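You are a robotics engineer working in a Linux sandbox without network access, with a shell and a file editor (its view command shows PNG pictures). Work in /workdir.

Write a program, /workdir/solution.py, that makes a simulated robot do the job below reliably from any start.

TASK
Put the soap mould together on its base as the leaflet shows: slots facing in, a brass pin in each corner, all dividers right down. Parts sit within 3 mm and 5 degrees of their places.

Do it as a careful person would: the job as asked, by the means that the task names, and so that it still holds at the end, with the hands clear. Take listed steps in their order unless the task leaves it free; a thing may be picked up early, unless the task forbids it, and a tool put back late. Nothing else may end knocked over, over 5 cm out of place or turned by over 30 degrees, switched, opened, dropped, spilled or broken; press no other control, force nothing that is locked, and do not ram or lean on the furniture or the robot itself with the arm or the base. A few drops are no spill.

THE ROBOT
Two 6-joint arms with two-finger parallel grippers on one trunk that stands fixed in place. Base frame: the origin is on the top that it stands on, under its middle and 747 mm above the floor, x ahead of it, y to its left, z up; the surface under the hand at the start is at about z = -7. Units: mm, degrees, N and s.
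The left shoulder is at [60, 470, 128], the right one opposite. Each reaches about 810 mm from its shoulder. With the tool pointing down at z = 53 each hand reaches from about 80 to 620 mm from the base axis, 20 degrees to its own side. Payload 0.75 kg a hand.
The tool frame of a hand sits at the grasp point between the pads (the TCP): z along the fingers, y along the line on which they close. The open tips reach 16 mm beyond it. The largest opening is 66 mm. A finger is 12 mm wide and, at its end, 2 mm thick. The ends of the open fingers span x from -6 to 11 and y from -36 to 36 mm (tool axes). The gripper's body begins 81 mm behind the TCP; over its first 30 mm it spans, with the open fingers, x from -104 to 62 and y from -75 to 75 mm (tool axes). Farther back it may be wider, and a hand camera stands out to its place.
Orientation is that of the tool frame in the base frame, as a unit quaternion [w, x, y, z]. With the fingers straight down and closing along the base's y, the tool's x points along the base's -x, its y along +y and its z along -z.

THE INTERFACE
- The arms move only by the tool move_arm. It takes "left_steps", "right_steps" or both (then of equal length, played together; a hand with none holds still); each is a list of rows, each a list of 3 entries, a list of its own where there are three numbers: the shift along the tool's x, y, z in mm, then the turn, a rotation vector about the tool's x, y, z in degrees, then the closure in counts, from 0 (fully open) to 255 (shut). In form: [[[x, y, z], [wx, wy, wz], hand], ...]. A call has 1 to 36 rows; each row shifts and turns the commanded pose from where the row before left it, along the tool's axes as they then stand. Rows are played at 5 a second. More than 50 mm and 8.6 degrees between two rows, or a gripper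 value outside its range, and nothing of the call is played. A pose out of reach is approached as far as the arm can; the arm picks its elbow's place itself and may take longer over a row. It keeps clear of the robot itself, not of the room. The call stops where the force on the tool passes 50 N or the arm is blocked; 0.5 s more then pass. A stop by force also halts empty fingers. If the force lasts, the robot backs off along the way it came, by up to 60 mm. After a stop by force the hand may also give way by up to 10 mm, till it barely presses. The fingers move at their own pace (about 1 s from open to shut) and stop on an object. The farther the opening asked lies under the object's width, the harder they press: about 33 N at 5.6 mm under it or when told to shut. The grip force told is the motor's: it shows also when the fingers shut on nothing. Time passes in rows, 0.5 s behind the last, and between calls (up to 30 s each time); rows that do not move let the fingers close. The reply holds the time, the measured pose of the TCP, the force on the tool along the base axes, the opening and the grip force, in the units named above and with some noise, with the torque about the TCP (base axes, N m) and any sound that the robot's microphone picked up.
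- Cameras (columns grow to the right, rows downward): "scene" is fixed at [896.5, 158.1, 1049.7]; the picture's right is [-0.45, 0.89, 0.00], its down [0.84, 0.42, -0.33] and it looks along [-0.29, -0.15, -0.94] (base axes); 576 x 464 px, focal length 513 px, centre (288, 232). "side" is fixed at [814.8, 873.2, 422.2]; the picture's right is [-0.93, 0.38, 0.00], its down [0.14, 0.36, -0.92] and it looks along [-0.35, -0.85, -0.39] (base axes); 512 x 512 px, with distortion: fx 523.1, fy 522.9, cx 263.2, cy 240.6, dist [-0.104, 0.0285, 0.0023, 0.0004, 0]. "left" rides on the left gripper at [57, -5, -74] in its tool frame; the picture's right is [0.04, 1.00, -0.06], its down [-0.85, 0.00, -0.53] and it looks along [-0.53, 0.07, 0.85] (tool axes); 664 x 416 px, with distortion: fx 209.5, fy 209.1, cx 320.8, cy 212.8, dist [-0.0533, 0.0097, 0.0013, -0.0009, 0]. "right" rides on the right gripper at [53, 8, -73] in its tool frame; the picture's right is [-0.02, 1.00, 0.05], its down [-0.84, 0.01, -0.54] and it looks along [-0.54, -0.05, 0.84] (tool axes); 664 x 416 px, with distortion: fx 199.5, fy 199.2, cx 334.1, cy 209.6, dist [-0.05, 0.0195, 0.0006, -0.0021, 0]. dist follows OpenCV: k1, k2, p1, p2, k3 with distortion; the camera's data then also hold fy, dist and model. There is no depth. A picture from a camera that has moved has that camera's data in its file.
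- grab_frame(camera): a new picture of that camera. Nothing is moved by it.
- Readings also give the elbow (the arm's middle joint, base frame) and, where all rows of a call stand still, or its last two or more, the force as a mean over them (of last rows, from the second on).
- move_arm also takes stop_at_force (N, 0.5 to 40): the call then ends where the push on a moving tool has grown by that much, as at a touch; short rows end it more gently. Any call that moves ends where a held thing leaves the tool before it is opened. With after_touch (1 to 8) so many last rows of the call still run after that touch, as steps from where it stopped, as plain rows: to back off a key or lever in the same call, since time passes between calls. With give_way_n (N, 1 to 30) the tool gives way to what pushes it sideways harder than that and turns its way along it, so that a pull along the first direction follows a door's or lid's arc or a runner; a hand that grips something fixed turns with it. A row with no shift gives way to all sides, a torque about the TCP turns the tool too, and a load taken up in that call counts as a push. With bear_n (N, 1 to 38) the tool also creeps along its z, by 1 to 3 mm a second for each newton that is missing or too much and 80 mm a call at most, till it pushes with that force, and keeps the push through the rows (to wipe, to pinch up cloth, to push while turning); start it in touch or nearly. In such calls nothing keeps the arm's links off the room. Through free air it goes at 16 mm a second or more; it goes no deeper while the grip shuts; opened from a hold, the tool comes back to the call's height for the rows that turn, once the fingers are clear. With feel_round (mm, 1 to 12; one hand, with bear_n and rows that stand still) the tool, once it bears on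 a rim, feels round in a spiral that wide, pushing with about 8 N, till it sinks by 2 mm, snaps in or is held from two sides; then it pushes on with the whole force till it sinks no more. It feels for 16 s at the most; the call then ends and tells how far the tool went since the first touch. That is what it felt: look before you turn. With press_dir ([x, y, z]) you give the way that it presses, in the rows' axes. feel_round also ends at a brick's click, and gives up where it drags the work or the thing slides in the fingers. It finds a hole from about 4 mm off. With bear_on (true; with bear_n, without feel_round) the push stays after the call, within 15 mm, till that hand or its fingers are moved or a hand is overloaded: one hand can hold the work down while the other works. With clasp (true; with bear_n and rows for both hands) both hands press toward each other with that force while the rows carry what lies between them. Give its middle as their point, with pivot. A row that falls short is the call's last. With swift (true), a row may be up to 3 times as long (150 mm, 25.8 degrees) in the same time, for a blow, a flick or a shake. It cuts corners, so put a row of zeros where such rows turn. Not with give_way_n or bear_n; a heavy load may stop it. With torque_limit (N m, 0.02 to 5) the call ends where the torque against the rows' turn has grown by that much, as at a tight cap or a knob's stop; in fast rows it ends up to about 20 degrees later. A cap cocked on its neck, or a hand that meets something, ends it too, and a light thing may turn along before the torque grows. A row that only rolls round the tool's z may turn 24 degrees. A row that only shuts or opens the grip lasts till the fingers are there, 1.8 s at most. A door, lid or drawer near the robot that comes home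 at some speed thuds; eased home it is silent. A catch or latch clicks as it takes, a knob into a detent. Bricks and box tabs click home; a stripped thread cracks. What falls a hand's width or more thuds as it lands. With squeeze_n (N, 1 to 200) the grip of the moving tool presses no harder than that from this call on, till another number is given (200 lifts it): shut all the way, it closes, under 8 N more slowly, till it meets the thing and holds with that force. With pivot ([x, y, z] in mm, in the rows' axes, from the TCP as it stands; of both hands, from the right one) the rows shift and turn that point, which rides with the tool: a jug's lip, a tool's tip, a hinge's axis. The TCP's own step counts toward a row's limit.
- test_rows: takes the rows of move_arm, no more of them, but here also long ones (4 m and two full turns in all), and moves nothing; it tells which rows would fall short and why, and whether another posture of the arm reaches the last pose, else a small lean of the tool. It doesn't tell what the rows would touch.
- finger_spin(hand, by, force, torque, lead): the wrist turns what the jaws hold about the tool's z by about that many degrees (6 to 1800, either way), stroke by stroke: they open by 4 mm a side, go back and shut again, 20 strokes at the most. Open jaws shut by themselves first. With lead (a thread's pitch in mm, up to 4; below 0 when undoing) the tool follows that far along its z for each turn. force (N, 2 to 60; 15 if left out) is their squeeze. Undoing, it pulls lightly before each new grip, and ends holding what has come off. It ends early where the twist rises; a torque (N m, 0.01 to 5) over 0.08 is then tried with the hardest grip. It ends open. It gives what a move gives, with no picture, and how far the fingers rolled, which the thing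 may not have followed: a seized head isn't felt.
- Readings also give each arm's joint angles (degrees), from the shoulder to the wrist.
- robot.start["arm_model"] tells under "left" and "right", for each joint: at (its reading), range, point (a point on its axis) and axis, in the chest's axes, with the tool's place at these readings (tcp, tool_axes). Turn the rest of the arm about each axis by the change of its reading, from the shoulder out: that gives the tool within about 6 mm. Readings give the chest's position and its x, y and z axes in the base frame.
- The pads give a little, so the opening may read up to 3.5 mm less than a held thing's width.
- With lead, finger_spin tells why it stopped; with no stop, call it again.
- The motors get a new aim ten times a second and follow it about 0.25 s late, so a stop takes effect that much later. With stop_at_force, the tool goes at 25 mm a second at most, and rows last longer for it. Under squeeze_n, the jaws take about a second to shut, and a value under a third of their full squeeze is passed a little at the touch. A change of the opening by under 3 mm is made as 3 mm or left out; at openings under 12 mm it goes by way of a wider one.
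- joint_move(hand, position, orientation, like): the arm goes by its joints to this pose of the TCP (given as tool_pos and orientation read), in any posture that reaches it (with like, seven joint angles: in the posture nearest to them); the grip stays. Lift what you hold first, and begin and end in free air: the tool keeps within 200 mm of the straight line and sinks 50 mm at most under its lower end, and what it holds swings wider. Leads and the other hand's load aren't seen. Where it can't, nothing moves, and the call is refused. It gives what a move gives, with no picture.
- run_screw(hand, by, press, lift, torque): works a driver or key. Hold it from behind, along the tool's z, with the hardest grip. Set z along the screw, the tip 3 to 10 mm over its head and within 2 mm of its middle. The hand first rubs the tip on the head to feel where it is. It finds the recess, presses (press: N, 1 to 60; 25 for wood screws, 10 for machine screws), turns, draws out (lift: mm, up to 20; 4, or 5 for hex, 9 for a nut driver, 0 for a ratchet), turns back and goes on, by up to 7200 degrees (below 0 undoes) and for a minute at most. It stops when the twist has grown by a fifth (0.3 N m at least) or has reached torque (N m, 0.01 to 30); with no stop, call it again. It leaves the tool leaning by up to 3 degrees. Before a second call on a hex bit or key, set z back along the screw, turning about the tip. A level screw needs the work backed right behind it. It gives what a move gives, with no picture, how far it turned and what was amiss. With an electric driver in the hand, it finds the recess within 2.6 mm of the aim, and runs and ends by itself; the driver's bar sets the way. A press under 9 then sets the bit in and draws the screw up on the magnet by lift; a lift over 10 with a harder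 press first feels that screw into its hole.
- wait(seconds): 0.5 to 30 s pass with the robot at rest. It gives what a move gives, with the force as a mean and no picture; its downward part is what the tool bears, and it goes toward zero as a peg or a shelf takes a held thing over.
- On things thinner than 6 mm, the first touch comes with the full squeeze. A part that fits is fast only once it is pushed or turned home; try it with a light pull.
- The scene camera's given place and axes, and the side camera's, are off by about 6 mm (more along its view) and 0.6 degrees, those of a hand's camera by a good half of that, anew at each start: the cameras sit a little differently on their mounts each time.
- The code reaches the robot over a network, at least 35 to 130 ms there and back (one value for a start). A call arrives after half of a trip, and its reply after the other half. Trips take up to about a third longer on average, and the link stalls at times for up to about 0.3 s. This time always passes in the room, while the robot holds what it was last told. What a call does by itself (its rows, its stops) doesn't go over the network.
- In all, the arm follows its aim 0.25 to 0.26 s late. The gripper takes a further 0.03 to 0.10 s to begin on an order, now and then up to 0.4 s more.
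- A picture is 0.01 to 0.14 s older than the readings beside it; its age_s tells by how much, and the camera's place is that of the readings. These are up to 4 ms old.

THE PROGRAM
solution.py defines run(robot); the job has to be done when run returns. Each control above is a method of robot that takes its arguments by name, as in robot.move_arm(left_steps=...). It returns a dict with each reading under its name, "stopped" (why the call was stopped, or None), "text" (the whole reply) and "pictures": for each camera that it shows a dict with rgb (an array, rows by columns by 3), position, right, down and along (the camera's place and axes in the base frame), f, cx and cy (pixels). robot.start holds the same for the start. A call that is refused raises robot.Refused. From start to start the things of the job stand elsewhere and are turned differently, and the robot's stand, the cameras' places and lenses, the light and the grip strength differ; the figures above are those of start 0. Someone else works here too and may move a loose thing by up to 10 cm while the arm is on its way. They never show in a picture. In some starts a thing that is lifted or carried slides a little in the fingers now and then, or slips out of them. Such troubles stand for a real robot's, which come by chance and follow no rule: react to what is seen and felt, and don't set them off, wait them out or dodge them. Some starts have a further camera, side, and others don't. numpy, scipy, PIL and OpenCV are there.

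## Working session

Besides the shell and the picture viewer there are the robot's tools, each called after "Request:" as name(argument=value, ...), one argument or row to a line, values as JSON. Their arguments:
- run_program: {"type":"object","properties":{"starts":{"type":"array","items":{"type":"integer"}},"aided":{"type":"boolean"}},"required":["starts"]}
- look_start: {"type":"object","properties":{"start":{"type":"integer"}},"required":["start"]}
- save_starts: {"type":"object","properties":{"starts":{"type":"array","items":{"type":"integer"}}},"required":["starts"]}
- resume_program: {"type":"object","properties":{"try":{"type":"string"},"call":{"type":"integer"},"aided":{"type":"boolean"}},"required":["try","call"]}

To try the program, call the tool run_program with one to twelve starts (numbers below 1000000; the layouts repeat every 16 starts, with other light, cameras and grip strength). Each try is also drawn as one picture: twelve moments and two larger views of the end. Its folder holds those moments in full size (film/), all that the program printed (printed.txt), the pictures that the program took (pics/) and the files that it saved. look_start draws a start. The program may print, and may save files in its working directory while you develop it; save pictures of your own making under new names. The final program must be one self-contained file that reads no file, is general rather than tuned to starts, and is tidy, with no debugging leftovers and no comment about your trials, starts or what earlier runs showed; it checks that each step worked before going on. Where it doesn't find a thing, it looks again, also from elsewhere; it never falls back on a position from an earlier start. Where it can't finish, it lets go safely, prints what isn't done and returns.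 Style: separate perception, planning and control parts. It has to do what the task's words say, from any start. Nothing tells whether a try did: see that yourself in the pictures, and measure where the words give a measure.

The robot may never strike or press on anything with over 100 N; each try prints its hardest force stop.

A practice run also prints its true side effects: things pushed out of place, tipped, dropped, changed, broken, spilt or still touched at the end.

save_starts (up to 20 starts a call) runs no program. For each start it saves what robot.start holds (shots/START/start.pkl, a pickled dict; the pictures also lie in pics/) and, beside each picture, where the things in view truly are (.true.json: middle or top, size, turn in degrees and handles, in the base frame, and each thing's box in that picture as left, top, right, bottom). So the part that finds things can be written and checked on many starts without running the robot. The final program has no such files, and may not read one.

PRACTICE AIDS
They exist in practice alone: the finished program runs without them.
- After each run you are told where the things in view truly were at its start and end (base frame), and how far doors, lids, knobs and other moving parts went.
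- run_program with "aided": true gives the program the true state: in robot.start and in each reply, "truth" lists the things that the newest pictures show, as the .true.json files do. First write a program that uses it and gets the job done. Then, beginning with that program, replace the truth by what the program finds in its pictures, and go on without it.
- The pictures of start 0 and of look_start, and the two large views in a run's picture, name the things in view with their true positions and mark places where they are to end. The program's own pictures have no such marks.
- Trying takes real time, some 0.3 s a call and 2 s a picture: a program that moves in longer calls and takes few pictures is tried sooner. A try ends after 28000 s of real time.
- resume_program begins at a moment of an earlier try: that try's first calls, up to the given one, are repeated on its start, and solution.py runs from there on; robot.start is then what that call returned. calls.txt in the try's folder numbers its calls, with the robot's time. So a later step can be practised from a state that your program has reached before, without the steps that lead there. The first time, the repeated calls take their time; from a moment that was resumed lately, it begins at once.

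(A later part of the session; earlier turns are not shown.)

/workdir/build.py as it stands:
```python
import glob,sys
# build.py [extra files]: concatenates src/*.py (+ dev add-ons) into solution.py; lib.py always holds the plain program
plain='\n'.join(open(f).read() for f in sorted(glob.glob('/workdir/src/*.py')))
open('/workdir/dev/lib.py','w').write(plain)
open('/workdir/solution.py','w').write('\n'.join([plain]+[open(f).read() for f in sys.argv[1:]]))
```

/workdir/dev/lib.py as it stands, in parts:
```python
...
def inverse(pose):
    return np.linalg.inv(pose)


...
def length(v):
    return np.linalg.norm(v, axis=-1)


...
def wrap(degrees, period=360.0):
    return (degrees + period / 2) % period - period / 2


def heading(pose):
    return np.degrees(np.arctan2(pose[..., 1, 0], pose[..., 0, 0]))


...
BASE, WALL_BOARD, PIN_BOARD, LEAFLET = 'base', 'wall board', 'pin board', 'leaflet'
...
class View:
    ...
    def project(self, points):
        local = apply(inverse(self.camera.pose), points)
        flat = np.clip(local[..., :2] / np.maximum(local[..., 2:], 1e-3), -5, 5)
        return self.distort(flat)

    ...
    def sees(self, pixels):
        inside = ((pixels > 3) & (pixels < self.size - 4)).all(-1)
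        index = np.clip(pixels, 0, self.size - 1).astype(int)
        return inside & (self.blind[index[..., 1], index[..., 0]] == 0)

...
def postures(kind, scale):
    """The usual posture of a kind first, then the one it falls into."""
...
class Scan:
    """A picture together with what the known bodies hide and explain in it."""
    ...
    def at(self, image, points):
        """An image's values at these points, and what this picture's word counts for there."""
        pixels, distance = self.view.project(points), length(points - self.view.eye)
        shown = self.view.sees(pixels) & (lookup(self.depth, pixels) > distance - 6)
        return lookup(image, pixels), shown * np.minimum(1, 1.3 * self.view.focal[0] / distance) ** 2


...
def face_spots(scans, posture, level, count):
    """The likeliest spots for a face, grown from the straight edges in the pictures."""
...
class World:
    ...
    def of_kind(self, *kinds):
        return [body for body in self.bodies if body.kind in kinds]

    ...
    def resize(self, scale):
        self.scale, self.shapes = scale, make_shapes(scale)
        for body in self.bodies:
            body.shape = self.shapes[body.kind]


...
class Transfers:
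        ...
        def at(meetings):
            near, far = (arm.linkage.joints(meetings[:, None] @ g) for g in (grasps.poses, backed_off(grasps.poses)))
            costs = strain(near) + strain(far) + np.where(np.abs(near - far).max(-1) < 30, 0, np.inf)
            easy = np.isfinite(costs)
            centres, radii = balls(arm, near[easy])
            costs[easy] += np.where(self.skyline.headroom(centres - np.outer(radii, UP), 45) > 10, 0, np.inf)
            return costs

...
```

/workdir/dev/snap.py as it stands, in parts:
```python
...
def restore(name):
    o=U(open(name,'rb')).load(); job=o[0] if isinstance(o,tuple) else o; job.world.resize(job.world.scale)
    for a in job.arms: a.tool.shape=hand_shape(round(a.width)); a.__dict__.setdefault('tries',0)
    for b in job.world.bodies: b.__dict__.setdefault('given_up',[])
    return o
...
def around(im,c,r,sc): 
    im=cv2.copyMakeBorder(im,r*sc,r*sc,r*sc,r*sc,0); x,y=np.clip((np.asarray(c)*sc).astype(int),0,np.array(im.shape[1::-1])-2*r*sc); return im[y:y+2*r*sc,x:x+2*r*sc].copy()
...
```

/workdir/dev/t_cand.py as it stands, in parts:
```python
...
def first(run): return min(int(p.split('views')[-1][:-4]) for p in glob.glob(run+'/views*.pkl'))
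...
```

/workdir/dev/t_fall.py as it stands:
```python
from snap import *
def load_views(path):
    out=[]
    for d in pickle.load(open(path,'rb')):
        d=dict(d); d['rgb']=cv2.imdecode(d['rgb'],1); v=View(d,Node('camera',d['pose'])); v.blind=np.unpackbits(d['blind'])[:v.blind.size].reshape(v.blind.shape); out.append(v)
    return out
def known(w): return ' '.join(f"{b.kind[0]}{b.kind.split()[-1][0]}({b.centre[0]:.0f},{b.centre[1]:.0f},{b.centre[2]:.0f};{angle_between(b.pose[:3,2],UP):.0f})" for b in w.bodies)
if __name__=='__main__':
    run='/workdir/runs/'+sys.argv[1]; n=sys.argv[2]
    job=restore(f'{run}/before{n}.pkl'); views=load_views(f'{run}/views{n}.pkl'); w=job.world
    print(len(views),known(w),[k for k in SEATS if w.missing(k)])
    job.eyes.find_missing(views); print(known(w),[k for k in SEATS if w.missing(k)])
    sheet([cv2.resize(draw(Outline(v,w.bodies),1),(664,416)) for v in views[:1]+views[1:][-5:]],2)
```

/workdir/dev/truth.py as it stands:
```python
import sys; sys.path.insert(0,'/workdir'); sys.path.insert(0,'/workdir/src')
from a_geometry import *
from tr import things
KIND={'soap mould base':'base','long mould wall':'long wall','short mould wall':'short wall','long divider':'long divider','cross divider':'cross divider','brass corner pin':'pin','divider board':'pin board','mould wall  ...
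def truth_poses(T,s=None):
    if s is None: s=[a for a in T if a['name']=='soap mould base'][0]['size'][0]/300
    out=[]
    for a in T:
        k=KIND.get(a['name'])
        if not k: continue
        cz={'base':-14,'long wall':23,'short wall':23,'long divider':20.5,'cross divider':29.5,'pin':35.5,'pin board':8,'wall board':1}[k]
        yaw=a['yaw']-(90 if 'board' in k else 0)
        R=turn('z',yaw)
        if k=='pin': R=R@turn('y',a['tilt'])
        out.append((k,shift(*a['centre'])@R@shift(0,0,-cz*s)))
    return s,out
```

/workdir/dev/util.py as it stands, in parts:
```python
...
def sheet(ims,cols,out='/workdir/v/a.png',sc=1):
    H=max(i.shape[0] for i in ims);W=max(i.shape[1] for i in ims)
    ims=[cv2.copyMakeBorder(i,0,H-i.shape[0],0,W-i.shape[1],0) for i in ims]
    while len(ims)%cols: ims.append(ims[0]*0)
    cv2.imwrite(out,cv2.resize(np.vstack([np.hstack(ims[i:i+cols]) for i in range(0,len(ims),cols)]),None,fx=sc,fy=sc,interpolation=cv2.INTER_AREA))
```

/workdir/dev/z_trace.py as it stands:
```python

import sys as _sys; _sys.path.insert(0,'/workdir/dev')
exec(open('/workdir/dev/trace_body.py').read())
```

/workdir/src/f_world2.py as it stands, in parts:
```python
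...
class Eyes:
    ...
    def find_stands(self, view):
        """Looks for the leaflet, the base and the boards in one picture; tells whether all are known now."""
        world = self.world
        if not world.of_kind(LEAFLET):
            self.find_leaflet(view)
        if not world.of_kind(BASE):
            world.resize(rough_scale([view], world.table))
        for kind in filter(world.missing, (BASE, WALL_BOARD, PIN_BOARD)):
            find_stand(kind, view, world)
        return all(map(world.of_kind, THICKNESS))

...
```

```bash
cd /workdir/dev && export OMP_NUM_THREADS=1 OPENBLAS_NUM_THREADS=1; sed -i 's/filter(world.missing, (BASE, WALL_BOARD, PIN_BOARD))/filter(world.missing, (BASE, PIN_BOARD, WALL_BOARD))/' ../src/f_world2.py; python ../build.py /workdir/dev/z_trace.py; cat t_cand.py | head -20; cat > t_fs3.py <<'EOF'
from t_cand import *
for run in sorted(glob.glob('/workdir/runs/02[56]_start*')):
    n=first(run); job=restore(f'{run}/before{n}.pkl'); views=load_views(f'{run}/views{n}.pkl'); w=job.world; t=time.time()
    b=w.of_kind(WALL_BOARD)[0]; w.bodies.remove(b)
    r=face_spots([Scan(v,w.bodies) for v in views],postures(WALL_BOARD,w.scale)[0],w.table,12)
    r=[(m,P) for m,P in r if length((inverse(b.pose)@P)[:2,3])<200]
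    print(run[-2:],*[f"{m:.2f} {wrap(heading(P)-heading(b.pose),180):4.0f} {(inverse(b.pose)@P)[:2,3].round()} |" for m,P in r[:3]],f'{time.time()-t:.0f}s')
EOF
python t_fs3.py
```

```text
from t_fall import *
import time
def first(run): return min(int(p.split('views')[-1][:-4]) for p in glob.glob(run+'/views*.pkl'))
if __name__=='__main__':
  for r in sys.argv[1:]:
    run='/workdir/runs/'+r; n=first(run)
    job=restore(f'{run}/before{n}.pkl'); views=load_views(f'{run}/views{n}.pkl'); world=job.world
    scans=[Scan(v,world.bodies) for v in views]
    for kind in WALLS:
        posture=postures(kind,world.scale)[0]; t=time.time()
        g=[(m,s@posture.poses,l) for l in [0,12,37.7] for m,s in face_spots(scans,posture,world.table+l*world.scale,12)]
        print(r,kind,'spots',round(time.time()-t,1)); t=time.time()
        for m,poses,l in sorted(g,key=lambda x:-x[0]):
            b=Node(kind,poses[0],world.shapes[kind])
            if m>.12 and plausible(b,world):
                c=b.centre; s=examine(views,world.bodies,b); 
                if s>.2: print(f'  m{m:.2f} l{l} s{s:.2f}',c,b.centre)
        print('  time',round(time.time()-t,1))
33 0.54   -1 [ 1.0 -0.0] | 0.50    0 [ -0.0 -76.0] | 0.46    0 [  0.0 -26.0] | 7s
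35 0.60   -0 [-1.0  2.0] | 0.47    0 [ -0.0 112.0] | 0.45  -90 [-19.0 -16.0] | 7s
39 0.50   -0 [-2.0  2.0] | 0.44   -1 [ 0.0 81.0] | 0.43    0 [-1.0 28.0] | 7s
40 0.57    0 [-1.0 -2.0] | 0.40   -0 [-0.0 26.0] | 7s
43 0.53    1 [0.0 0.0] | 0.50   -1 [  -1.0 -101.0] | 0.42  -90 [-15.0 -93.0] | 7s
44 0.52   -0 [-1.0  2.0] | 0.50   -0 [-0.0 81.0] | 0.47   90 [-21.0 103.0] | 6s
47 0.50    0 [1.0 0.0] | 7s
62 0.47   -1 [-1.0  2.0] | 0.38   -1 [-0.0 74.0] | 6s
32 0.52    0 [-1.0  2.0] | 0.51   -0 [ 0.0 84.0] | 0.44    1 [ -1.0 122.0] | 7s
34 0.57   -0 [ 1.0 -1.0] | 0.52   -0 [ 2.0 79.0] | 0.51    0 [  1.0 -49.0] | 7s
37 0.55    0 [-1.0 24.0] | 0.43    1 [ -0.0 147.0] | 0.42   -0 [-1.0  1.0] | 7s
38 0.56   -0 [ -1.0 -81.0] | 0.53    1 [-2.0 -1.0] | 0.45    1 [   0.0 -106.0] | 7s
41 0.56   -0 [ 2.0 -0.0] | 0.52   -1 [  0.0 -75.0] | 0.46   -1 [  1.0 -30.0] | 7s
42 0.56   -0 [ 1.0 69.0] | 7s
45 0.58   -0 [ 0.0 81.0] | 0.55   -0 [0.0 2.0] | 0.55   -0 [ -1.0 129.0] | 7s
59 0.59    0 [-1.0 -1.0] | 0.55   -1 [ -1.0 -97.0] | 0.44  -90 [  17.0 -115.0] | 7s
```

```bash
cd /workdir && cat src/g_planning2.py
```

```text
# ======================================================================================================
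# Planning: which hand takes which part how, and where it changes hands
# ======================================================================================================

HANDOVER_COST, DETOUR_COST = 1.6, 2.5
BACK_OFF = 60.0
SLACK = dict.fromkeys(SLABS, 14.0) | {PIN: 8.0}


def pinch(x, z, lean, flip, shallow=0.0):
    """The tool's pose in a part's frame, with the pads on its two faces at x and z."""
    return shift(x, 0, z) @ turn('y', lean) @ turn('z', flip) @ POINTING_DOWN @ move(-PAD - shallow * UP)


def symmetries(kind):
    return turn('z', np.arange(0, 360, 10) if kind == PIN else [0, 180] if kind in DIVIDERS else [0])


def opening_for(width, slack):
    return np.minimum(width + slack, FULL_OPENING)


def resemblance(poses, pose):
    return np.exp(-length((poses - pose)[..., :3, :] / (0.5, 0.5, 0.5, 10)).sum(-1) / 2)


def backed_off(grasps, distance=BACK_OFF):
    """Grasp poses drawn back from the part, along the fingers and somewhat more across the part."""
    return move(-distance * unit(grasps[..., :3, 2] * (0.5, 1, 1))) @ grasps


@dataclass
class Grasps:
    """Ways to hold a part: tool poses in its frame, widths, costs, and extra costs for seating it so."""

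    poses: np.ndarray
    widths: np.ndarray
    costs: np.ndarray
    seating: np.ndarray

    def __getitem__(self, index):
        return Grasps(self.poses[index], self.widths[index], self.costs[index], self.seating[index])

    def clash(self, other):
        """For each pair of grasps, the cost of two hands having them at once."""
        mine, theirs = (apply(g.poses, HAND_BALLS[:, :3]).astype(np.float32) for g in (self, other))
        room = np.array([gap((hand, HAND_BALLS[:, 3]), (theirs, HAND_BALLS[:, 3])) for hand in mine])
        return np.where(room < 14, np.inf, np.clip(1 - room / 40, 0, 1))


def grasp_families(kind, scale):
    """Groups of grasps: poses, the width, the cost and the cost of seating."""
    def sweep(low, high, step=10):
        leans = np.arange(low, high + 1, step)
        return combinations(np.unique(np.r_[leans, -leans]), (0, 180))

    if kind == PIN:
        lean, flip = sweep(0, 120)
        blind = np.interp(lean * np.where(flip, -1, 1), (-80, -70, 10, 20, 50, 60), (2.5, 0, 0, 0.4, 0.4, 0))
        for shallow in (0, 3):
            yield (pinch(0, HEAD_MIDDLE * scale, lean, flip, shallow), 2 * HEAD_RADIUS * scale, 0.2 * shallow,
                   (lean / 70) ** 2 + blind)
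            for z in (14, 28, 42):
                yield pinch(0, z * scale, *sweep(60, 165, 15), shallow + 0.5), 5.6 * scale, 0.2 + 0.1 * shallow, np.inf
        return
    _, half, top = np.multiply(SLABS[kind], scale)
    spots = {LONG_WALL: [(0, 31, 0), (45, 31, 0.6)], SHORT_WALL: [(13, 31, 0), (42, 31, 0.5)],
             LONG_DIVIDER: [(0, 29, 0), (45, 29, 0.4), (88, 29, 1.3)],
             CROSS_DIVIDER: [(0, 48, 0), (38, 31, 0.6)]}[kind]
    lean, flip = sweep(0, 60)
    for x, z, cost in sorted({(k * x * scale, z * scale, cost) for x, z, cost in spots for k in (1, -1)}):
        yield pinch(x, z, lean, flip), 2 * half, cost, (lean / 70) ** 2
        for roll in (90, -90):
            edgewise = pinch(x, 0, *sweep(0, 66, 22), shallow=max(0, 7 - half))
            yield shift(z=top / 2) @ turn('x', roll) @ edgewise, top, 1 + cost, np.inf


def all_grasps(kind, world):
    """The grasps in which the hand touches the part with its pads alone."""
    rows = [(poses, *(np.broadcast_to(value, len(poses)) for value in rest))
            for poses, *rest in grasp_families(kind, world.scale)]
    grasps = Grasps(*(np.concatenate(column) for column in zip(*rows)))
    room = np.array([[world.shapes[kind].distance(apply(pose, points)).min() for points in hand_points(round(w + 5))]
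                     for pose, w in zip(grasps.poses, grasps.widths)])
    return grasps[(room > (1, 8)).all(1)]


def approach_costs(arm, tools, widths, slack, terrain, lift):
    """The cost of coming straight down to each of these tool poses, with the fingers so much wider."""
    costs = reach(arm, tools, lift, terrain) + np.where(tools[..., 2, 2] < -0.25, 0, np.inf)
    for width in np.unique(widths):
        chosen = np.isfinite(costs) & (widths == width)
        crowding = partial(terrain.crowding, width=width, opening=opening_for(width, slack))
        costs[chosen] += in_batches(crowding, tools[chosen], 200)
    return costs


class Transfers:
    """The ways in which one kind of part can get from where it lies into its seats."""

    def __init__(self, kind, world, arms):
        self.kind, self.world, self.arms = kind, world, arms
        self.grasps, self.turns = all_grasps(kind, world), symmetries(kind)
        self.lift, self.overshoot = ENTRY[kind] * world.scale + 14, shift(z=-6 * (kind in DIVIDERS))
        x, z, yaw, pitch, roll = combinations((390, 450), (170, 220), np.arange(0, 360, 20),
                                              (-70, -35, 0, 35, 70), (-90, -45, 0, 45, 90))
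        self.meetings = (shift(x, 0, world.table + z) @ turn('z', yaw) @ turn('y', pitch) @ turn('x', roll)
                         @ move(-world.shapes[kind].centre))
        self.meeting_costs = z / 1000 + (kind != PIN) * ((pitch / 100) ** 2 + (roll / 150) ** 2)
        self.skyline = Terrain(world.table + 95, world.of_kind(LEAFLET))
        self.offers = [self.offer_costs(arm, self.grasps) for arm in arms]
        chances = np.exp(-10 * self.offers[0]).T @ np.exp(-10 * self.offers[1])
        with np.errstate(divide='ignore'):
            passing = HANDOVER_COST + self.grasps.clash(self.grasps) - np.minimum(np.log(chances) / 10, 0)
        self.passing = [passing, passing.T]

    def offer_costs(self, arm, grasps):
        """For each meeting place and grasp, the cost of a hand being there and backing off."""
        def at(meetings):
            near, far = (arm.linkage.joints(meetings[:, None] @ g) for g in (grasps.poses, backed_off(grasps.poses)))
            costs = strain(near) + strain(far) + np.where(np.abs(near - far).max(-1) < 30, 0, np.inf)
            easy = np.isfinite(costs)
            centres, radii = balls(arm, near[easy])
            costs[easy] += np.where(self.skyline.headroom(centres - np.outer(radii, UP), 45) > 10, 0, np.inf)
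            return costs

        return in_batches(at, self.meetings, 100) + self.meeting_costs[:, None] / 2

    def pick_costs(self, arm, part, terrain):
        """For each of the part's symmetries and each grasp, the cost of picking it up."""
        tools = part.pose @ self.turns[:, None] @ self.grasps.poses
        slant = angle_between(tools[..., :3, 2], -UP)
        askew = np.abs(90 - angle_between(tools[..., :3, 1], UP))
        costs = approach_costs(arm, tools, self.grasps.widths, SLACK[self.kind], terrain, 35)
        return costs + self.grasps.costs + (slant / 80) ** 2 + (askew / 35) ** 2

    def seat_costs(self, arm, grasps, seats, terrain):
        """For each seat, symmetry and grasp, the cost of putting the part in."""
        places = np.array([seat.pose for seat in seats])
        tools = self.overshoot @ places[:, None, None] @ self.turns[:, None] @ grasps.poses
        able = np.isfinite(grasps.seating)
        costs = np.full(tools.shape[:3], np.inf)
        costs[..., able] = approach_costs(arm, tools[:, :, able], grasps.widths[able], 8, terrain, self.lift)
        return 1.5 * costs + grasps.seating

    def to_go(self, final):
        """For each hand and grasp, the least cost up to the end, by way of up to three handovers."""
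        costs = final
        for _ in range(3):
            costs = [np.minimum(final[k], (self.passing[k] + self.grasps.costs + costs[1 - k]).min(1)) for k in (0, 1)]
        return costs

    def to_hold(self, part, terrain):
        """For each hand and grasp, the least cost of coming to hold a part so."""
        picked = costs = [self.pick_costs(arm, part, terrain).min(0) for arm in self.arms]
        for _ in range(2):
            costs = [np.minimum(picked[k], (self.passing[k] + costs[1 - k]).min(1) + self.grasps.costs) for k in (0, 1)]
        return costs

    def remaining(self, seats, given_up=()):
        """The costs up to the end and the obstacles. A grasp that barely does, or was given up before, costs more."""
        terrain, final = surroundings(self.world, *self.world.loose(self.kind), *[seat.occupant for seat in seats]), []
        for arm in self.arms:
            costs = np.sort(self.seat_costs(arm, self.grasps, seats, terrain), 1)
            doubt = sum(2 * resemblance(self.grasps.poses, pose) for holder, pose in given_up if holder is arm)
            final.append(np.minimum(costs[:, 2 if self.kind == PIN else 0], costs[:, 0] + 3).min(0) + doubt)
        return self.to_go(final), terrain

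    def laying_costs(self):
        """For each grasp, the cost of leaving the part on the table."""
        if self.kind != PIN:
            return np.minimum(self.grasps.seating, 3)
        slant = np.abs(angle_between(self.grasps.poses[:, :3, 2], UP) - 90)
        return np.where(slant < 45, (slant / 45) ** 2, np.inf)

    def best_pick(self, parts, seats, obstacles=None):
        """The cheapest way to pick up one of these parts for one of these seats, or for putting it down again."""
        onward = self.remaining(seats)[0] if seats else [self.laying_costs()] * 2
        options = []
        for part in parts:
            terrain = Terrain(self.world.table, [body for body in obstacles or self.world.bodies if body is not part])
            for arm, rest in zip(self.arms, onward):
                costs = self.pick_costs(arm, part, terrain) + rest
                for failed in part.failed_picks:
                    costs += 1.5 * resemblance(part.pose @ self.turns[:, None] @ self.grasps.poses, failed)
                k, g = np.unravel_index(costs.argmin(), costs.shape)
                options.append(Pick(costs[k, g], arm, part, self.turns[k], self.grasps[g]))
        return min(options, key=lambda option: option.cost)

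    def next_move(self, arm, seats):
        """What to do with the part in a hand: seat it, or pass it to the other hand."""
        other = 1 - self.arms.index(arm)
        held = replace(arm.grasp, poses=inverse(arm.load.local))[None]
        onward, terrain = self.remaining(seats, arm.load.given_up)
        direct = np.min([self.seat_costs(arm, replace(held, poses=shift(z=short) @ held.poses), seats, terrain)[..., 0]
                         + short / 3 for short in (0, 2.5)], 0)
        passing = (self.offer_costs(arm, held) + self.offers[other] + held.clash(self.grasps)
                   + HANDOVER_COST + self.grasps.costs + onward[other])
        for index in np.argsort(passing, axis=None)[:60]:
            m, g = np.unravel_index(index, passing.shape)
            if passing[m, g] >= direct.min():
                break
            taker, grasp = self.arms[other], self.grasps[g]
            giving = arm.linkage.joints(self.meetings[m] @ held.poses[0])
            taking = taker.linkage.joints(self.meetings[m] @ grasp.poses)
            waiting = self.meetings[m] @ backed_off(grasp.poses)
            if (gap(balls(arm, giving), balls(taker, taking)) > 13
                    and route(taker, waiting, terrain, loaded_balls(arm, giving))[1] > 15):
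                return Handover(arm, taker, self.meetings[m], grasp)
        s, k = np.unravel_index(direct.argmin(), direct.shape)
        return Seating(arm, seats[s], self.turns[k]) if np.isfinite(direct[s, k]) else None


Pick = namedtuple('Pick', 'cost arm part turn grasp')
Handover = namedtuple('Handover', 'giver taker meeting grasp')
Seating = namedtuple('Seating', 'arm seat turn')


def next_pick(world, transfers, kind):
    """The pick that does most for a kind of part: of one for its seat or a better place, or of what is in its way."""
    parts, seats = world.loose(kind), world.free_seats(kind)
    plan = transfers[kind].best_pick(parts, seats)
    if plan.cost < DETOUR_COST:
        return plan
    options = [(plan.cost, plan)]
    for part in [part for part in parts if part.moves < 2]:
        plan = transfers[kind].best_pick([part], [])
        options.append((plan.cost + DETOUR_COST + HANDOVER_COST + 3 * (kind != PIN), plan))
    slabs = [slab for slab in world.loose(*SLABS) if slab.kind != kind and slab.moves < 2]
    unhindered = transfers[kind].best_pick(parts, seats, [body for body in world.bodies if body not in slabs])
    for slab in slabs:
        distance = slab.shape.distance(apply(inverse(slab.pose), [unhindered.part.centre]))[0]
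        if distance < 130:
            plan = transfers[slab.kind].best_pick([slab], [])
            options.append((unhindered.cost + DETOUR_COST + plan.cost / 10 + distance / 30, plan))
    return min(options, key=lambda option: option[0])[1]


def walled_in(world, base_pose):
    """The obstacles that will be there once the walls stand on the base in this pose."""
    return world.of_kind(WALL_BOARD, PIN_BOARD, LEAFLET) + [Node(BASE, base_pose, world.base.shape)] + [
        Node(seat.kind, base_pose @ seat.local, world.shapes[seat.kind]) for seat in world.seats if seat.kind in WALLS]


def early_pick(world, transfer, base_pose):
    """The pick of a pin that the walls would put out of reach, if there is one."""
    for pin in [pin for pin in world.loose(PIN) if not pin.moves and not leaning(pin, 1)]:
        now, later = (transfer.best_pick([pin], [], bodies) for bodies in (world.bodies, walled_in(world, base_pose)))
        if now.cost + DETOUR_COST < later.cost:
            return now
    return None


def pushing_place(seat, arms):
    """An arm, the seat and the tool's pose on the part, for pressing it down near its higher end; or None."""
    part, world = seat.occupant, seat.world
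    half, _, top = SLABS.get(seat.kind, (0, 0, PIN_TOP))
    higher = np.sign(part.pose[2, 0]) * min(half, 45)
    lean, bearing, roll = combinations((0, 12, 24, 36, 48), np.arange(0, 360, 20), (90, 270))
    touches = (shift(higher * world.scale, 0, top * world.scale) @ turn('z', bearing) @ turn('y', lean)
               @ turn('z', roll - bearing) @ POINTING_DOWN @ shift(-PAD[0], 0, -FINGERTIP))
    terrain = surroundings(world, part)
    costs = [approach_costs(arm, part.pose @ touches, 0 * lean, 0, terrain, 35) + lean / 30 for arm in arms]
    a, k = np.unravel_index(np.argmin(costs), np.shape(costs))
    return (arms[a], seat, touches[k]) if np.isfinite(costs[a][k]) else None


def resting_poses(kind, scale):
    """How a part can be left on a level face at the origin, the best way first."""
    if kind == PIN:
        return [shift(-PIN_TOP / 2 * scale, 0, 2.4 * scale) @ turn('y', 83) @ turn('z', np.arange(0, 360, 30))]
    upright, flat = postures(kind, scale)
    return [upright.poses, flat.poses[0] @ turn('z', [0, 180])]


def free_spot(arm, world, transfer):
    """A clear place on the table, between the things and the robot, for leaving the held part on; or None."""
    part = arm.load
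    obstacles = [body for body in world.of_kind(*SEATS) if body is not part] + walled_in(world, world.base.pose)
    terrain = Terrain(world.table, obstacles)
    x, y, yaw = combinations(np.arange(220, 700, 20), np.arange(-650, 650, 20), np.arange(0, 360, 30))
    spots = shift(x, y, world.table) @ turn('z', yaw)
    feet = apply(spots, np.outer(np.linspace(-0.5, 0.5, 9), (np.max(part.shape.high - part.shape.low), 0, 0)) + UP)
    outside = world.outside(feet).max(1)
    from_robot = np.min([length(feet - foot).min(1) for foot in (*SHOULDERS, np.zeros(3))], 0)
    costs = outside.clip(0) / 60 + sum(0.4 * (terrain.headroom(feet, margin) < 0) for margin in (45, 60))
    for pin in world.loose(PIN):
        costs += np.clip(2 - length(feet - pin.centre).min(1) / 60, 0, 2)
    clear = (outside < 70) & (from_robot > 170) & (terrain.headroom(feet, 32) > 0)
    for rests in resting_poses(part.kind, world.scale):
        poses = (spots[clear, None] @ rests).reshape(-1, 4, 4)
        tools, widths = poses @ inverse(part.local), np.full(len(poses), arm.grasp.widths)
        total = np.repeat(costs[clear], len(rests)) + approach_costs(arm, tools, widths, 14, terrain, 50)
        total += np.abs(tools[:, 2, 1]) + 2 * (terrain.headroom(apply(tools, HAND_BALLS[7:, :3]), 60) < 0)
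        if np.isfinite(total).any():
            good = distinct(np.repeat(spots[clear], len(rests), 0), total.min() + 1 - total, 8, 30)
            choices = [Body(part.kind, pose, part.shape) for pose in poses[good]]
            return transfer.best_pick(choices, world.free_seats(part.kind), obstacles).part.pose
    return None


# ======================================================================================================
# Planning: drawing the base into reach
# ======================================================================================================


class BaseMover:
    """Finds the pose, close to the base's own, in which the seats are easiest to reach, and drags toward it."""

    MOST_TURN, GYRATION, OUT_OF_REACH = 22.0, 120.0, 25.0

    def __init__(self, world, arms, transfers, home):
        self.world, self.arms, self.home = world, arms, home
        self.terrain = surroundings(world, *world.mould, *[arm.load for arm in arms])
        edges = world.base.shape.edge_points[0]
        self.footprint = edges[edges[:, 2] < -25][::3]
        self.options, built = [], world.mould
        for transfer in transfers:
            seats = world.free_seats(transfer.kind)
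            self.options += [self.seat_options(transfer, seat, holding, Terrain(world.table, built))
                             for holding in [self.holding_costs(transfer)] for seat in seats]
            built += [Node(seat.kind, seat.pose, world.shapes[seat.kind]) for seat in seats]
        for self.most_shift in (40.0, 75.0, 120.0):
            self.target = self.best_pose()
            if self.seat_costs(self.target[None]).max(initial=0) < self.OUT_OF_REACH:
                break

    def holding_costs(self, transfer):
        parts = self.world.loose(transfer.kind)
        costs = [transfer.to_hold(part, surroundings(self.world, *parts)) for part in parts]
        return np.min(costs + [np.full((2, len(transfer.grasps.poses)), 6)], 0)

    @staticmethod
    def seat_options(transfer, seat, holding, terrain):
        """The tool poses, in the base's frame, that fill a seat, their costs for each arm, and the lift."""
        able = np.isfinite(transfer.grasps.seating)
        grasps, turns = transfer.grasps[able], transfer.turns[::3 if seat.kind == PIN else 1]
        tools = seat.local @ turns[:, None] @ grasps.poses
        width = grasps.widths[0]
        crowding = terrain.crowding(transfer.overshoot @ seat.world.base.pose @ tools, width, width + 8)
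        costs = 1.5 * crowding + grasps.seating + holding[:, None, able]
        return tools[np.isfinite(crowding)], costs[:, np.isfinite(crowding)], transfer.lift

    def seat_costs(self, poses):
        """For each free seat and each pose of the base, the cost of filling the seat."""
        return np.reshape([[(1.5 * reach(arm, poses[:, None] @ tools, lift, self.terrain) + cost).min(
            1, initial=self.OUT_OF_REACH) for arm, cost in zip(self.arms, costs)]
            for tools, costs, lift in self.options], (-1, 2, len(poses))).min(1)

    def costs(self, poses):
        return in_batches(lambda batch: self.seat_costs(batch).sum(0), poses, 40)

    def distance(self, poses, pose):
        turned = np.radians(wrap(heading(poses) - heading(pose)))
        return np.hypot(length((poses - pose)[..., :2, 3]), self.GYRATION * turned)

    def excess(self, poses):
        """How much of the allowed shift or turn is used up."""
        return np.maximum(length((poses - self.home)[..., :2, 3]) / self.most_shift,
                          np.abs(wrap(heading(poses) - heading(self.home))) / self.MOST_TURN)

    def clear(self, poses, margin):
        return in_batches(lambda batch: self.terrain.headroom(apply(batch, self.footprint), margin) > 0, poses, 200)

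    def best_pose(self):
        steps = np.linspace(-0.97, 0.97, 9)
        x, y, yaw = combinations(steps * self.most_shift, steps * self.most_shift, steps * self.MOST_TURN)
        poses = shift(x, y) @ self.home @ turn('z', yaw)
        poses = poses[(self.excess(poses) <= 1) & (x <= 10) & (self.clear(poses, 8) | (self.excess(poses) < 0.01))]
        nearness = np.exp(-(self.distance(poses[:, None], poses) / 11) ** 2)
        return poses[(nearness @ self.costs(poses) / nearness.sum(1) + self.distance(poses, self.home) / 60).argmin()]

    def good_enough(self):
        now, best = self.costs(np.array([self.world.base.pose, self.target]))
        return self.excess(self.world.base.pose) < 1.13 and now < best + 2.5

    def drags(self, grasps, pulls):
        """The poses that the base runs through when a point of it is pulled along a straight line."""
        poses = [np.broadcast_to(self.world.base.pose, grasps.shape)]
        for _ in range(5):
            lever = np.cross(UP, (poses[-1] @ grasps - poses[-1])[:, :3, 3])
            swing = np.sum(lever * pulls / 5, 1) / (self.GYRATION ** 2 + length(lever) ** 2)
            poses.append(move(pulls / 5 - lever * swing[:, None]) @ poses[-1] @ turn('z', np.degrees(swing)))
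        return np.stack(poses[1:], 1)

    def next_drag(self):
        """The arm, its grasp on the rim and the base's poses for the drag that comes closest to the target."""
        base, scale = self.world.base.pose, self.world.scale
        side, along, lean, flip = combinations(range(4), np.linspace(-1, 1, 9), (-35, -20, 0, 20, 35), (0, 180))
        grasps = (turn('z', 90 * side) @ shift(0, np.where(side % 2, 135.5, 88.5) * scale)
                  @ pinch(along * np.where(side % 2, 66, 115) * scale, 7 + np.abs(lean) / 25, lean, flip))
        best, least = None, self.distance(base, self.target) - 2
        terrain = surroundings(self.world, self.world.base, *[arm.load for arm in self.arms])
        for arm in [arm for arm in self.arms if not arm.load]:
            costs = 8 * approach_costs(arm, base @ grasps, np.full(len(grasps), 11), 11, terrain, 30)
            g, x, y = combinations(np.flatnonzero(np.isfinite(costs)), *[np.arange(-15, 16, 7.5)] * 2)
            paths = self.drags(grasps[g], (self.target @ grasps[g] - base @ grasps[g])[:, :3, 3] * (1, 1, 0)
                               + np.c_[x, y, 0 * x])
            ends = paths[:, -1]
            costs = (costs[g] + np.abs(lean[g]) / 12 + 8 * reach(arm, ends @ grasps[g], 30, self.terrain)
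                     + self.distance(ends, self.target) + 60 * np.maximum(self.excess(ends) - 1, 0)
                     + 3 * np.sum(~self.clear(paths, 2), 1))
            if costs.min(initial=np.inf) < least:
                least, best = costs.min(), (arm, grasps[g[costs.argmin()]], paths[costs.argmin()])
        return best
```

```bash
cd /workdir && cat src/g_planning.py
```

```text
# ======================================================================================================
# Planning: reach, obstacles, routes and viewpoints
# ======================================================================================================

ARM_RADIUS = 35
JOINT_RANGE = np.array([(-150, 150), (-90, 64), (33, 165), (-165, 165), (13, 120), (-168, 168)])


def strain(joints):
    """Zero for an easy posture, rising toward the joints' limits and infinite beyond them."""
    room = np.minimum(joints - JOINT_RANGE[:, 0], JOINT_RANGE[:, 1] - joints)
    return np.where((room < 0).any(-1), np.inf, (np.clip(1 - room / 12, 0, 1) ** 2).sum(-1))


def reach(arm, tools, lift, terrain):
    """The strain of working at these tool poses and of rising straight from them, with the arm clear of things."""
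    low, high = arm.linkage.joints(tools), arm.linkage.joints(shift(z=lift) @ tools)
    costs = np.where(np.abs(high - low).max(-1) < 50, (strain(low) + strain(high)) / 2, np.inf)
    room = terrain.headroom(underside(arm, low[np.isfinite(costs)]), ARM_RADIUS)
    costs[np.isfinite(costs)] += np.where(room < 0, np.inf, np.clip(1 - room / 20, 0, 1))
    return costs


@cache
def hand_points(width):
    """Points on a hand: dense ones on the fingers, sparse ones on the rest."""
    fingers = whole_fingers(width)
    fine, coarse = skin(fingers, 3.0), skin(fingers, 7.0)
    return np.vstack([fine[fine[:, 2] > -14], coarse[coarse[:, 2] <= -14]]), skin(palm_solids(), 16.0)


def underside(arm, joints):
    """Points under the upper arm and the forearm."""
    places = np.stack([f[..., :3, 3] for f in arm.linkage.frames(joints)[1:4]], -2)
    return np.concatenate(np.linspace(places[..., :2, :], places[..., 1:, :], 12)[3:], -2) - ARM_RADIUS * UP


def slices(corners, count):
    """A solid cut across into so many."""
    return [np.vstack(pair) for pair in itertools.pairwise(np.linspace(*np.split(corners, 2), count + 1))]


class Terrain:
    """How high the obstacles reach over each square millimetre of the table."""

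    CORNER, SIZE = np.array([-50, -800]), np.array([950, 1600])
    TRUNK = Node('trunk', np.eye(4), Shape([box((-60, 40), (-200, 200), (0, 900), BLACK)]))

    def __init__(self, table, bodies):
        self.table = table
        self.maps = {0: np.full(self.SIZE[::-1], table, np.float32)}
        solids = [piece for body in (self.TRUNK, *bodies) for corners in body.shape.solids
                  for piece in slices(apply(body.pose, corners), 6 if body.kind == PIN else 1)]
        for corners in sorted(solids, key=lambda c: c[:, 2].max()):
            outline = cv2.convexHull(((corners[:, :2] - self.CORNER) * 16).astype(np.int32))
            cv2.fillConvexPoly(self.maps[0], outline, float(max(corners[:, 2].max(), table)), shift=4)

    def headroom(self, points, margin):
        """The least height of each set of points over the obstacles within a margin of them."""
        if margin not in self.maps:
            disc = cv2.getStructuringElement(cv2.MORPH_ELLIPSE, (2 * margin + 1, 2 * margin + 1))
            self.maps[margin] = cv2.dilate(self.maps[0], disc)
        cells = np.clip(points[..., :2] - self.CORNER + 0.5, 0, self.SIZE - 1).astype(int)
        return (points[..., 2] - self.maps[margin][cells[..., 1], cells[..., 0]]).min(-1)

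    def crowding(self, tools, width, opening):
        """Zero where a hand has room to come down and shut, more where it is tight, infinite where not."""
        fingers, palm = (apply(tools, points) for points in hand_points(round(opening)))
        shut = apply(tools, fingertip_shape(round(width + 2)).corners)
        touching = np.maximum(-self.headroom(fingers, 0), 0)
        blocked = (touching > 3.5) | (self.headroom(shut, 0) < -0.7) | (self.headroom(palm, 7) < 4)
        tight = (touching / 4 + sum(0.4 * (self.headroom(fingers, margin) < -2) for margin in (1, 2, 4))
                 + 0.5 * (self.headroom(palm, 15) < 12))
        return np.where(blocked, np.inf, tight)


def surroundings(world, *ignored):
    return Terrain(world.table, [body for body in world.bodies if body not in ignored])


def swept_points(arm, joints):
    """Points on the arm, its hand and what it holds."""
    points = [p[::3] for p in hand_points(FULL_OPENING)] + [hand_points(0)[0][::9]]
    if arm.load is not None:
        points.append(apply(arm.load.local, arm.load.shape.edge_points[0][::8]))
    line = underside(arm, joints)
    sides = ARM_RADIUS * np.array([(0, 0, 0), (1, 0, 0), (-1, 0, 0), (0, 1, 0), (0, -1, 0)])
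    return np.concatenate([apply(arm.linkage.tool(joints), np.vstack(points)), *(line + side for side in sides)], -2)


def raised(arm, joints, level):
    """The posture with hand and load above a level, drawn in as far as the arm's length requires."""
    tool = shift(z=max(0, level - swept_points(arm, joints)[:, 2].min())) @ arm.linkage.tool(joints)
    wrist = arm.linkage.wrist(tool)
    excess = max(0, length(wrist[:2]) - np.sqrt(max(595 ** 2 - wrist[2] ** 2, 0)))
    found = arm.linkage.joints(shift(*(-excess * unit(wrist[:2]))) @ tool)
    return np.clip(joints + np.clip(wrap(found - joints), -50, 50), *JOINT_RANGE.T)


def balls(arm, joints):
    """Centres and radii of balls that cover an arm and its hand."""
    frames = arm.linkage.frames(joints)
    forearm = np.moveaxis(np.linspace(frames[2][..., :3, 3], frames[3][..., :3, 3], 7), 0, -2)
    return np.concatenate([apply(frames[5], HAND_BALLS[:, :3]), forearm], -2), np.r_[HAND_BALLS[:, 3], [42] * 7]


def loaded_balls(arm, joints):
    """Balls that also cover what the hand holds."""
    centres, radii = balls(arm, joints)
    if arm.load is None:
        return centres, radii
    load = apply(arm.linkage.tool(joints) @ arm.load.local, arm.load.shape.edge_points[0][::12])
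    return np.concatenate([centres, load], -2), np.r_[radii, [4] * load.shape[-2]]


def gap(first, second):
    """The least distance between two sets of balls."""
    (a, r), (b, s) = first, second
    return (length(a[..., :, None, :] - b[..., None, :, :]) - r[:, None] - s).min((-1, -2))


def route(arm, goal, terrain, other):
    """Postures that lead to a tool pose, over all obstacles and past the other arm's balls; and the room left."""
    start, end = arm.joints, arm.linkage.joints(goal)
    best, most = None, -np.inf
    for level in (0, 120, 160, 200, 250, 310):
        a, b = (raised(arm, joints, terrain.table + level) for joints in (start, end))
        across = np.linspace(a, b, 40)
        whole = np.vstack([np.linspace(start, a, 6), across, np.linspace(b, end, 6)])
        room = min(terrain.headroom(swept_points(arm, across), 15).min(),
                   gap(loaded_balls(arm, whole), other).min() + 5)
        if room > most + 3:
            best, most = [a, b, end], room
        if room > min(25, 5 + np.abs(end - start).max()):
            break
    return best, most


def parked(arm):
    return move(arm.linkage.shoulder) @ turn('z', 35 * arm.outward) @ shift(260, 0, 70) @ POINTING_DOWN


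def overlooks(arm):
    """Poses high over the table, for looking before anything on it is known."""
    swings = turn('z', np.array([-15, -55]) * arm.outward)
    return move(arm.linkage.shoulder) @ swings @ shift(300, 0, 215) @ POINTING_DOWN


def viewpoints(arm, target, terrain, distances, slants, dip=22):
    """Tool poses, well clear of everything, whose camera sees a target above the fingertips."""
    distance, slant, bearing, roll = combinations(distances, slants, np.arange(0, 360, 20), np.arange(0, 360, 30))
    cameras = (move(target) @ turn('z', bearing) @ turn('y', slant) @ shift(z=distance) @ turn('z', roll)
               @ POINTING_DOWN @ turn('x', -dip))
    tools = cameras @ inverse(arm.mount)
    joints = arm.linkage.joints(tools)
    sight = np.moveaxis(np.linspace(target, cameras[:, :3, 3], 16), 0, 1)
    easy = (strain(joints) < 0.6) & (terrain.headroom(sight[:, 7:], 15) > -15)
    tools, joints = tools[easy], joints[easy]
    return tools[terrain.headroom(swept_points(arm, joints), 25) > 22]


def varied(arm, tools, traits, count):
    """So many of these poses, as unlike in their traits as can be, in a short tour."""
    chosen = [int(length(traits - np.median(traits, 0)).argmin())] if len(tools) else []
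    while len(chosen) < min(count, len(tools)):
        chosen.append(int(length(traits[:, None] - traits[chosen]).min(1).argmax()))
    return sorted(tools[chosen], key=lambda tool: arm.linkage.joints(tool)[5] * np.sign(1e-3 - arm.joints[5]))


def calibration_poses(arm, target, terrain, count):
    """Views of a target in postures that differ in every joint."""
    for distance, slants in ((235, (0, 15, 30, 42)), (320, (15, 30, 42, 52))):
        tools = viewpoints(arm, target, terrain, [distance], slants)
        if len(tools) > 6 * count:
            break
    return varied(arm, tools, arm.linkage.joints(tools) * (2, 2, 1.5, 1, 1.5, 0.5), count)


def search_poses(arm, target, terrain, count):
    """Views of a target from several sides, as steep as the arm's reach allows."""
    for distance, slants in ((220, (0, 12, 24)), (240, (12, 24, 36)), (300, (24, 36, 48)), (400, (36, 48, 58))):
        tools = viewpoints(arm, target, terrain, [distance], slants)
        if len(tools) > 12 * count:
            break
    return varied(arm, tools, np.hstack([(tools @ arm.mount)[:, :3, 3], 20 * tools[:, :3, 1]]), count)


def lookouts(watcher, worker, seat, terrain, bearing):
    """Poses, the best first, for watching a hand fill a seat, at a bearing from the line on which it closes."""
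    part = worker.load
    over = seat.pose @ shift(z=ENTRY[part.kind])
    target = apply(over, (0, 0, 12))
    tools = viewpoints(watcher, target, terrain, (150, 190, 240, 300, 380), (30, 42, 54, 66), 14)
    joints, eyes = watcher.linkage.joints(tools), (tools @ watcher.mount)[:, :3, 3]
    working = [loaded_balls(worker, worker.linkage.joints(pose @ inverse(part.local)))
               for pose in (over, seat.pose, over @ shift(z=35))]
    room = np.min([gap(balls(watcher, joints), other) for other in working], 0)
    centres, radii = (a[:len(HAND_BALLS) + 7] for a in working[0])
    sight = apply(over, seat.ends * (1, 1, 0)) - eyes[:, None]
    offsets = centres - eyes[:, None, None]
    along = np.minimum(np.sum(offsets * unit(sight)[:, :, None], -1), length(sight)[..., None])
    hidden = (length(offsets - along[..., None] * unit(sight)[:, :, None]) < radii + 8).any(-1).mean(-1)
    askew = angle_between((eyes - target)[:, :2], worker.tool.pose[:2, 1]) - bearing
    costs = (length(eyes - target) / 110 + 1.6 * np.sin(np.radians(askew)) ** 2 + 3 * hidden + strain(joints)
             + ((angle_between(eyes - target, UP) - 55) / 30) ** 2 + np.abs(joints[:, 5] - watcher.joints[5]) / 400)
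    return [tools[k] for k in np.argsort(costs) if room[k] > 35]
```

```bash
cd /workdir; for s in 34 41 45 59; do echo == $s; grep -v ' \. aim' runs/026_start$s/log.txt | grep -E 'known|PICK .*(pin|cross)|PICK cost [1-9i]|PUT_DOWN|TROUBLE' | sed -E 's/known:.*ll\([^)]*\)//; s/(lw|sw|ld|bb|wb)\([^)]*\) ?//g' | cut -c1-200 | head -24; done; cat dev/t_pin.py dev/t_fall.py
```

```text
== 34
  47   130    cd(527,225,44;0) cd(470,256,44;0) cd(436,255,44;0) cd(579,210,44;0) pp(561,108,15;76) pp(626,296,15;101) pp(624,164,49;2) pp(614,233,19;77)
  61   202    
  76   243     TROUBLE the long wall is not between the fingers
  88   274   
 122   332    TROUBLE the long wall is not seen where it should be
 132   362    
 230   514  PICK cost 2.7
 288   628   PICK left pin@[623.9 164.2 49.2] g(pad[0.0 0.0 68.6] z[0.5 0.0 -0.9] x[-0.9 0.0 -0.5] w19.5)
 333   701  PICK cost 1.5
 333   701   PICK left pin@[626.1 296.4 16.5] g(pad[0.0 0.0 68.6] z[0.9 0.0 -0.5] x[-0.5 0.0 -0.9] w19.5)
 376   774  PICK cost 2.8
 376   774   PICK left pin@[560.7 107.5 14.1] g(pad[-0.5 0.0 15.1] z[1.0 0.0 -0.3] x[0.3 -0.0 1.0] w6.0)
 434   878   PICK left cross divider@[526.8 224.4 44.1] g(pad[0.0 0.0 51.3] z[0.0 0.0 -1.0] x[-1.0 0.0 -0.0] w4.3)
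 445   906 PUT_DOWN left [220.0 310.0 -2.3]/30/0
 454   928  PICK cost inf
 454   928   TROUBLE no pin can be reached
 468   974    pp(619,240,19;82)
 468   974  PICK cost inf
 468   974   TROUBLE no pin can be reached
 480  1020    pp(619,240,19;82)
 480  1020  PICK cost inf
 480  1020   TROUBLE no pin can be reached
 494  1076    pp(619,240,19;83)
 494  1076  PICK cost inf
== 41
  44   115    cd(412,337,36;0) cd(448,325,36;0) cd(504,292,35;0) cd(546,280,36;0) pp(698,214,1;83) pp(623,335,42;8) pp(586,285,15;87) pp(596,242,40;2)
 111   264   TROUBLE the left arm cannot go straight there
 122   293   
 181   390  PICK cost 2.7
 239   492   PICK left pin@[622.6 335.4 41.8] g(pad[0.0 0.0 61.5] z[-0.0 0.0 -1.0] x[1.0 -0.0 -0.0] w17.4)
 287   571   PICK left pin@[595.0 242.1 40.4] g(pad[0.0 0.0 61.5] z[-0.3 0.0 -0.9] x[0.9 -0.0 -0.3] w17.4)
 333   645  PICK cost inf
 333   645   TROUBLE no pin can be reached
 344   681    pp(698,214,2;84)
 344   681  PICK cost 5.9
 344   681   PICK left pin@[698.1 214.5 1.8] g(pad[0.0 0.0 61.5] z[1.0 0.0 -0.2] x[-0.2 0.0 -1.0] w17.4)
 423   824  PICK cost inf
 423   824   TROUBLE no pin can be reached
 433   859    pp(587,285,14;82)
 433   859  PICK cost inf
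 433   859   TROUBLE no pin can be reached
 444   899    pp(587,285,14;82)
 444   899  PICK cost inf
 444   899   TROUBLE no pin can be reached
 455   938    pp(587,285,14;82)
 455   938  PICK cost inf
 455   938   TROUBLE no pin can be reached
 466   977    pp(587,285,14;82)
 466   977  PICK cost inf
== 45
  49   129    cd(439,229,40;0) cd(572,224,41;0) cd(480,226,41;0) cd(511,225,40;0) pp(545,107,9;95) pp(634,300,46;2) pp(633,249,46;3) pp(649,188,47;7)
  71   198    TROUBLE the right arm stopped: stopped in row 9 (right hand): the held thing left the tool; the commanded pose is now the measured one
  83   230    
 128   308    TROUBLE the right arm stopped: stopped in row 9 (right hand): the held thing left the tool; the commanded pose is now the measured one
 140   339    
 266   550   PICK left pin@[634.5 300.2 46.3] g(pad[0.0 0.0 66.0] z[-0.2 0.0 -1.0] x[-1.0 0.0 0.2] w18.7)
 312   625  PICK cost 2.3
 312   625   PICK left pin@[545.3 106.6 9.1] g(pad[0.5 0.0 28.7] z[-1.0 0.0 0.3] x[-0.3 -0.0 -1.0] w5.8)
 368   721  PICK cost 2.5
 368   721   PICK left pin@[632.9 249.2 46.5] g(pad[0.0 0.0 66.0] z[-0.9 0.0 -0.5] x[-0.5 0.0 0.9] w18.7)
 419   802  PICK cost 1.1
 419   802   PICK left pin@[648.9 188.0 46.7] g(pad[0.0 0.0 66.0] z[0.9 0.0 -0.5] x[-0.5 0.0 -0.9] w18.7)
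 422   815    TROUBLE the pin is not seen where it should be
 433   849    pp(711,189,2;83)
 433   849  PICK cost inf
 433   849   TROUBLE no pin can be reached
 448   905    pp(710,189,3;83)
 448   905  PICK cost inf
 448   905   TROUBLE no pin can be reached
 462   959    pp(710,189,4;83)
 462   959  PICK cost inf
 462   959   TROUBLE no pin can be reached
 479  1021    pp(710,189,4;83)
 479  1021  PICK cost inf
== 59
  48   128    cd(484,217,43;1) cd(550,221,43;1) cd(442,221,42;0) cd(527,212,43;1) pp(632,103,16;96) pp(625,178,48;1) pp(631,223,48;3)
  89   294   
  89   294  PICK cost 1.2
  89   294   PICK left pin@[632.2 103.0 16.8] g(pad[0.0 0.0 60.7] z[0.9 0.0 -0.3] x[0.3 -0.0 0.9] w17.2)
 104   335 PUT_DOWN left [249.1 193.2 4.8]/150/83
 156   443  PICK cost 7.0
 337   747   PICK left pin@[631.1 223.7 48.0] g(pad[0.0 0.0 60.7] z[-0.3 0.0 -0.9] x[0.9 -0.0 -0.3] w17.2)
 385   826   PICK left pin@[624.6 178.4 47.9] g(pad[0.0 0.0 60.7] z[0.6 0.0 -0.8] x[-0.8 0.0 -0.6] w17.2)
 433   898   PICK left pin@[220.9 206.1 8.6] g(pad[0.0 0.0 60.7] z[0.8 0.0 -0.6] x[-0.6 0.0 -0.8] w17.2)
 491   983  TROUBLE no pin is seen
 530  1115   
 530  1115  TROUBLE no pin is seen
 570  1257   
 570  1257  TROUBLE no pin is seen
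 616  1412   
 616  1412  TROUBLE no pin is seen
 658  1552   
 658  1552  TROUBLE no pin is seen
from t_cand import *
for r in sys.argv[1:]:
    run='/workdir/runs/'+r; n=first(run); job=restore(f'{run}/before{n}.pkl'); views=load_views(f'{run}/views{n}.pkl'); w=job.world
    print(r,[x for x in next(l for l in open(run+'/log.txt') if 'known:' in l and l.count('pp(')==4).split() if x[:2]=='pp'])
    for th,k in itertools.product((False,True),(WALLS,DIVIDERS)): find(k,views,w,th)
    scans=[Scan(v,w.bodies) for v in views]
    for m,p in guesses(PIN,scans,w,True):
        b=Node(PIN,p,w.shapes[PIN]); c=b.centre; p0=plausible(b,w); s=examine(views,w.bodies,b)
        if s>.3: print(f'  m{m:.2f} s{s:.2f}',c,p0,b.centre,round(angle_between(b.pose[:3,2],UP)),plausible(b,w))
from snap import *
def load_views(path):
    out=[]
    for d in pickle.load(open(path,'rb')):
        d=dict(d); d['rgb']=cv2.imdecode(d['rgb'],1); v=View(d,Node('camera',d['pose'])); v.blind=np.unpackbits(d['blind'])[:v.blind.size].reshape(v.blind.shape); out.append(v)
    return out
def known(w): return ' '.join(f"{b.kind[0]}{b.kind.split()[-1][0]}({b.centre[0]:.0f},{b.centre[1]:.0f},{b.centre[2]:.0f};{angle_between(b.pose[:3,2],UP):.0f})" for b in w.bodies)
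if __name__=='__main__':
    run='/workdir/runs/'+sys.argv[1]; n=sys.argv[2]
    job=restore(f'{run}/before{n}.pkl'); views=load_views(f'{run}/views{n}.pkl'); w=job.world
    print(len(views),known(w),[k for k in SEATS if w.missing(k)])
    job.eyes.find_missing(views); print(known(w),[k for k in SEATS if w.missing(k)])
    sheet([cv2.resize(draw(Outline(v,w.bodies),1),(664,416)) for v in views[:1]+views[1:][-5:]],2)
```

```bash
cd /workdir/dev && export OMP_NUM_THREADS=1 OPENBLAS_NUM_THREADS=1; cat > at.py <<'EOF'
# python at.py RUN:N:x,y,z ... : the 4 closest views of a point, one row each
from t_fall import *
ims=[]
for a in sys.argv[1:]:
    r,n,p=a.split(':'); p=np.array(eval(p),float); views=load_views(f'/workdir/runs/{r}/views{n}.pkl')
    vs=sorted([v for v in views if v.sees(v.project(p))],key=lambda v:length(v.eye-p))[:4]
    row=[]
    for v in vs:
        rad=int(75*v.focal[0]/length(v.eye-p))+1; row.append(cv2.resize(around(v.rgb[...,::-1].astype(np.uint8),v.project(p),rad,1),(340,340),interpolation=cv2.INTER_CUBIC))
    ims+=row+[row[0]*0]*(4-len(row))
sheet(ims,4)
EOF
ls ../runs/026_start59 | grep views | tr '\n' ' '; python at.py 026_start34:468:619,240,19 026_start41:433:587,285,14 026_start45:433:710,189,3 026_start59:530:616,264,16
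```

```text
views48.pkl views501.pkl views510.pkl views517.pkl views523.pkl views530.pkl views541.pkl views549.pkl views557.pkl views563.pkl views570.pkl views583.pkl views592.pkl views601.pkl views607.pkl views61.pkl views616.pkl views627.pkl views636.pkl views644.pkl views651.pkl views658.pkl views69.pkl views76.pkl views82.pkl views89.pkl 
```

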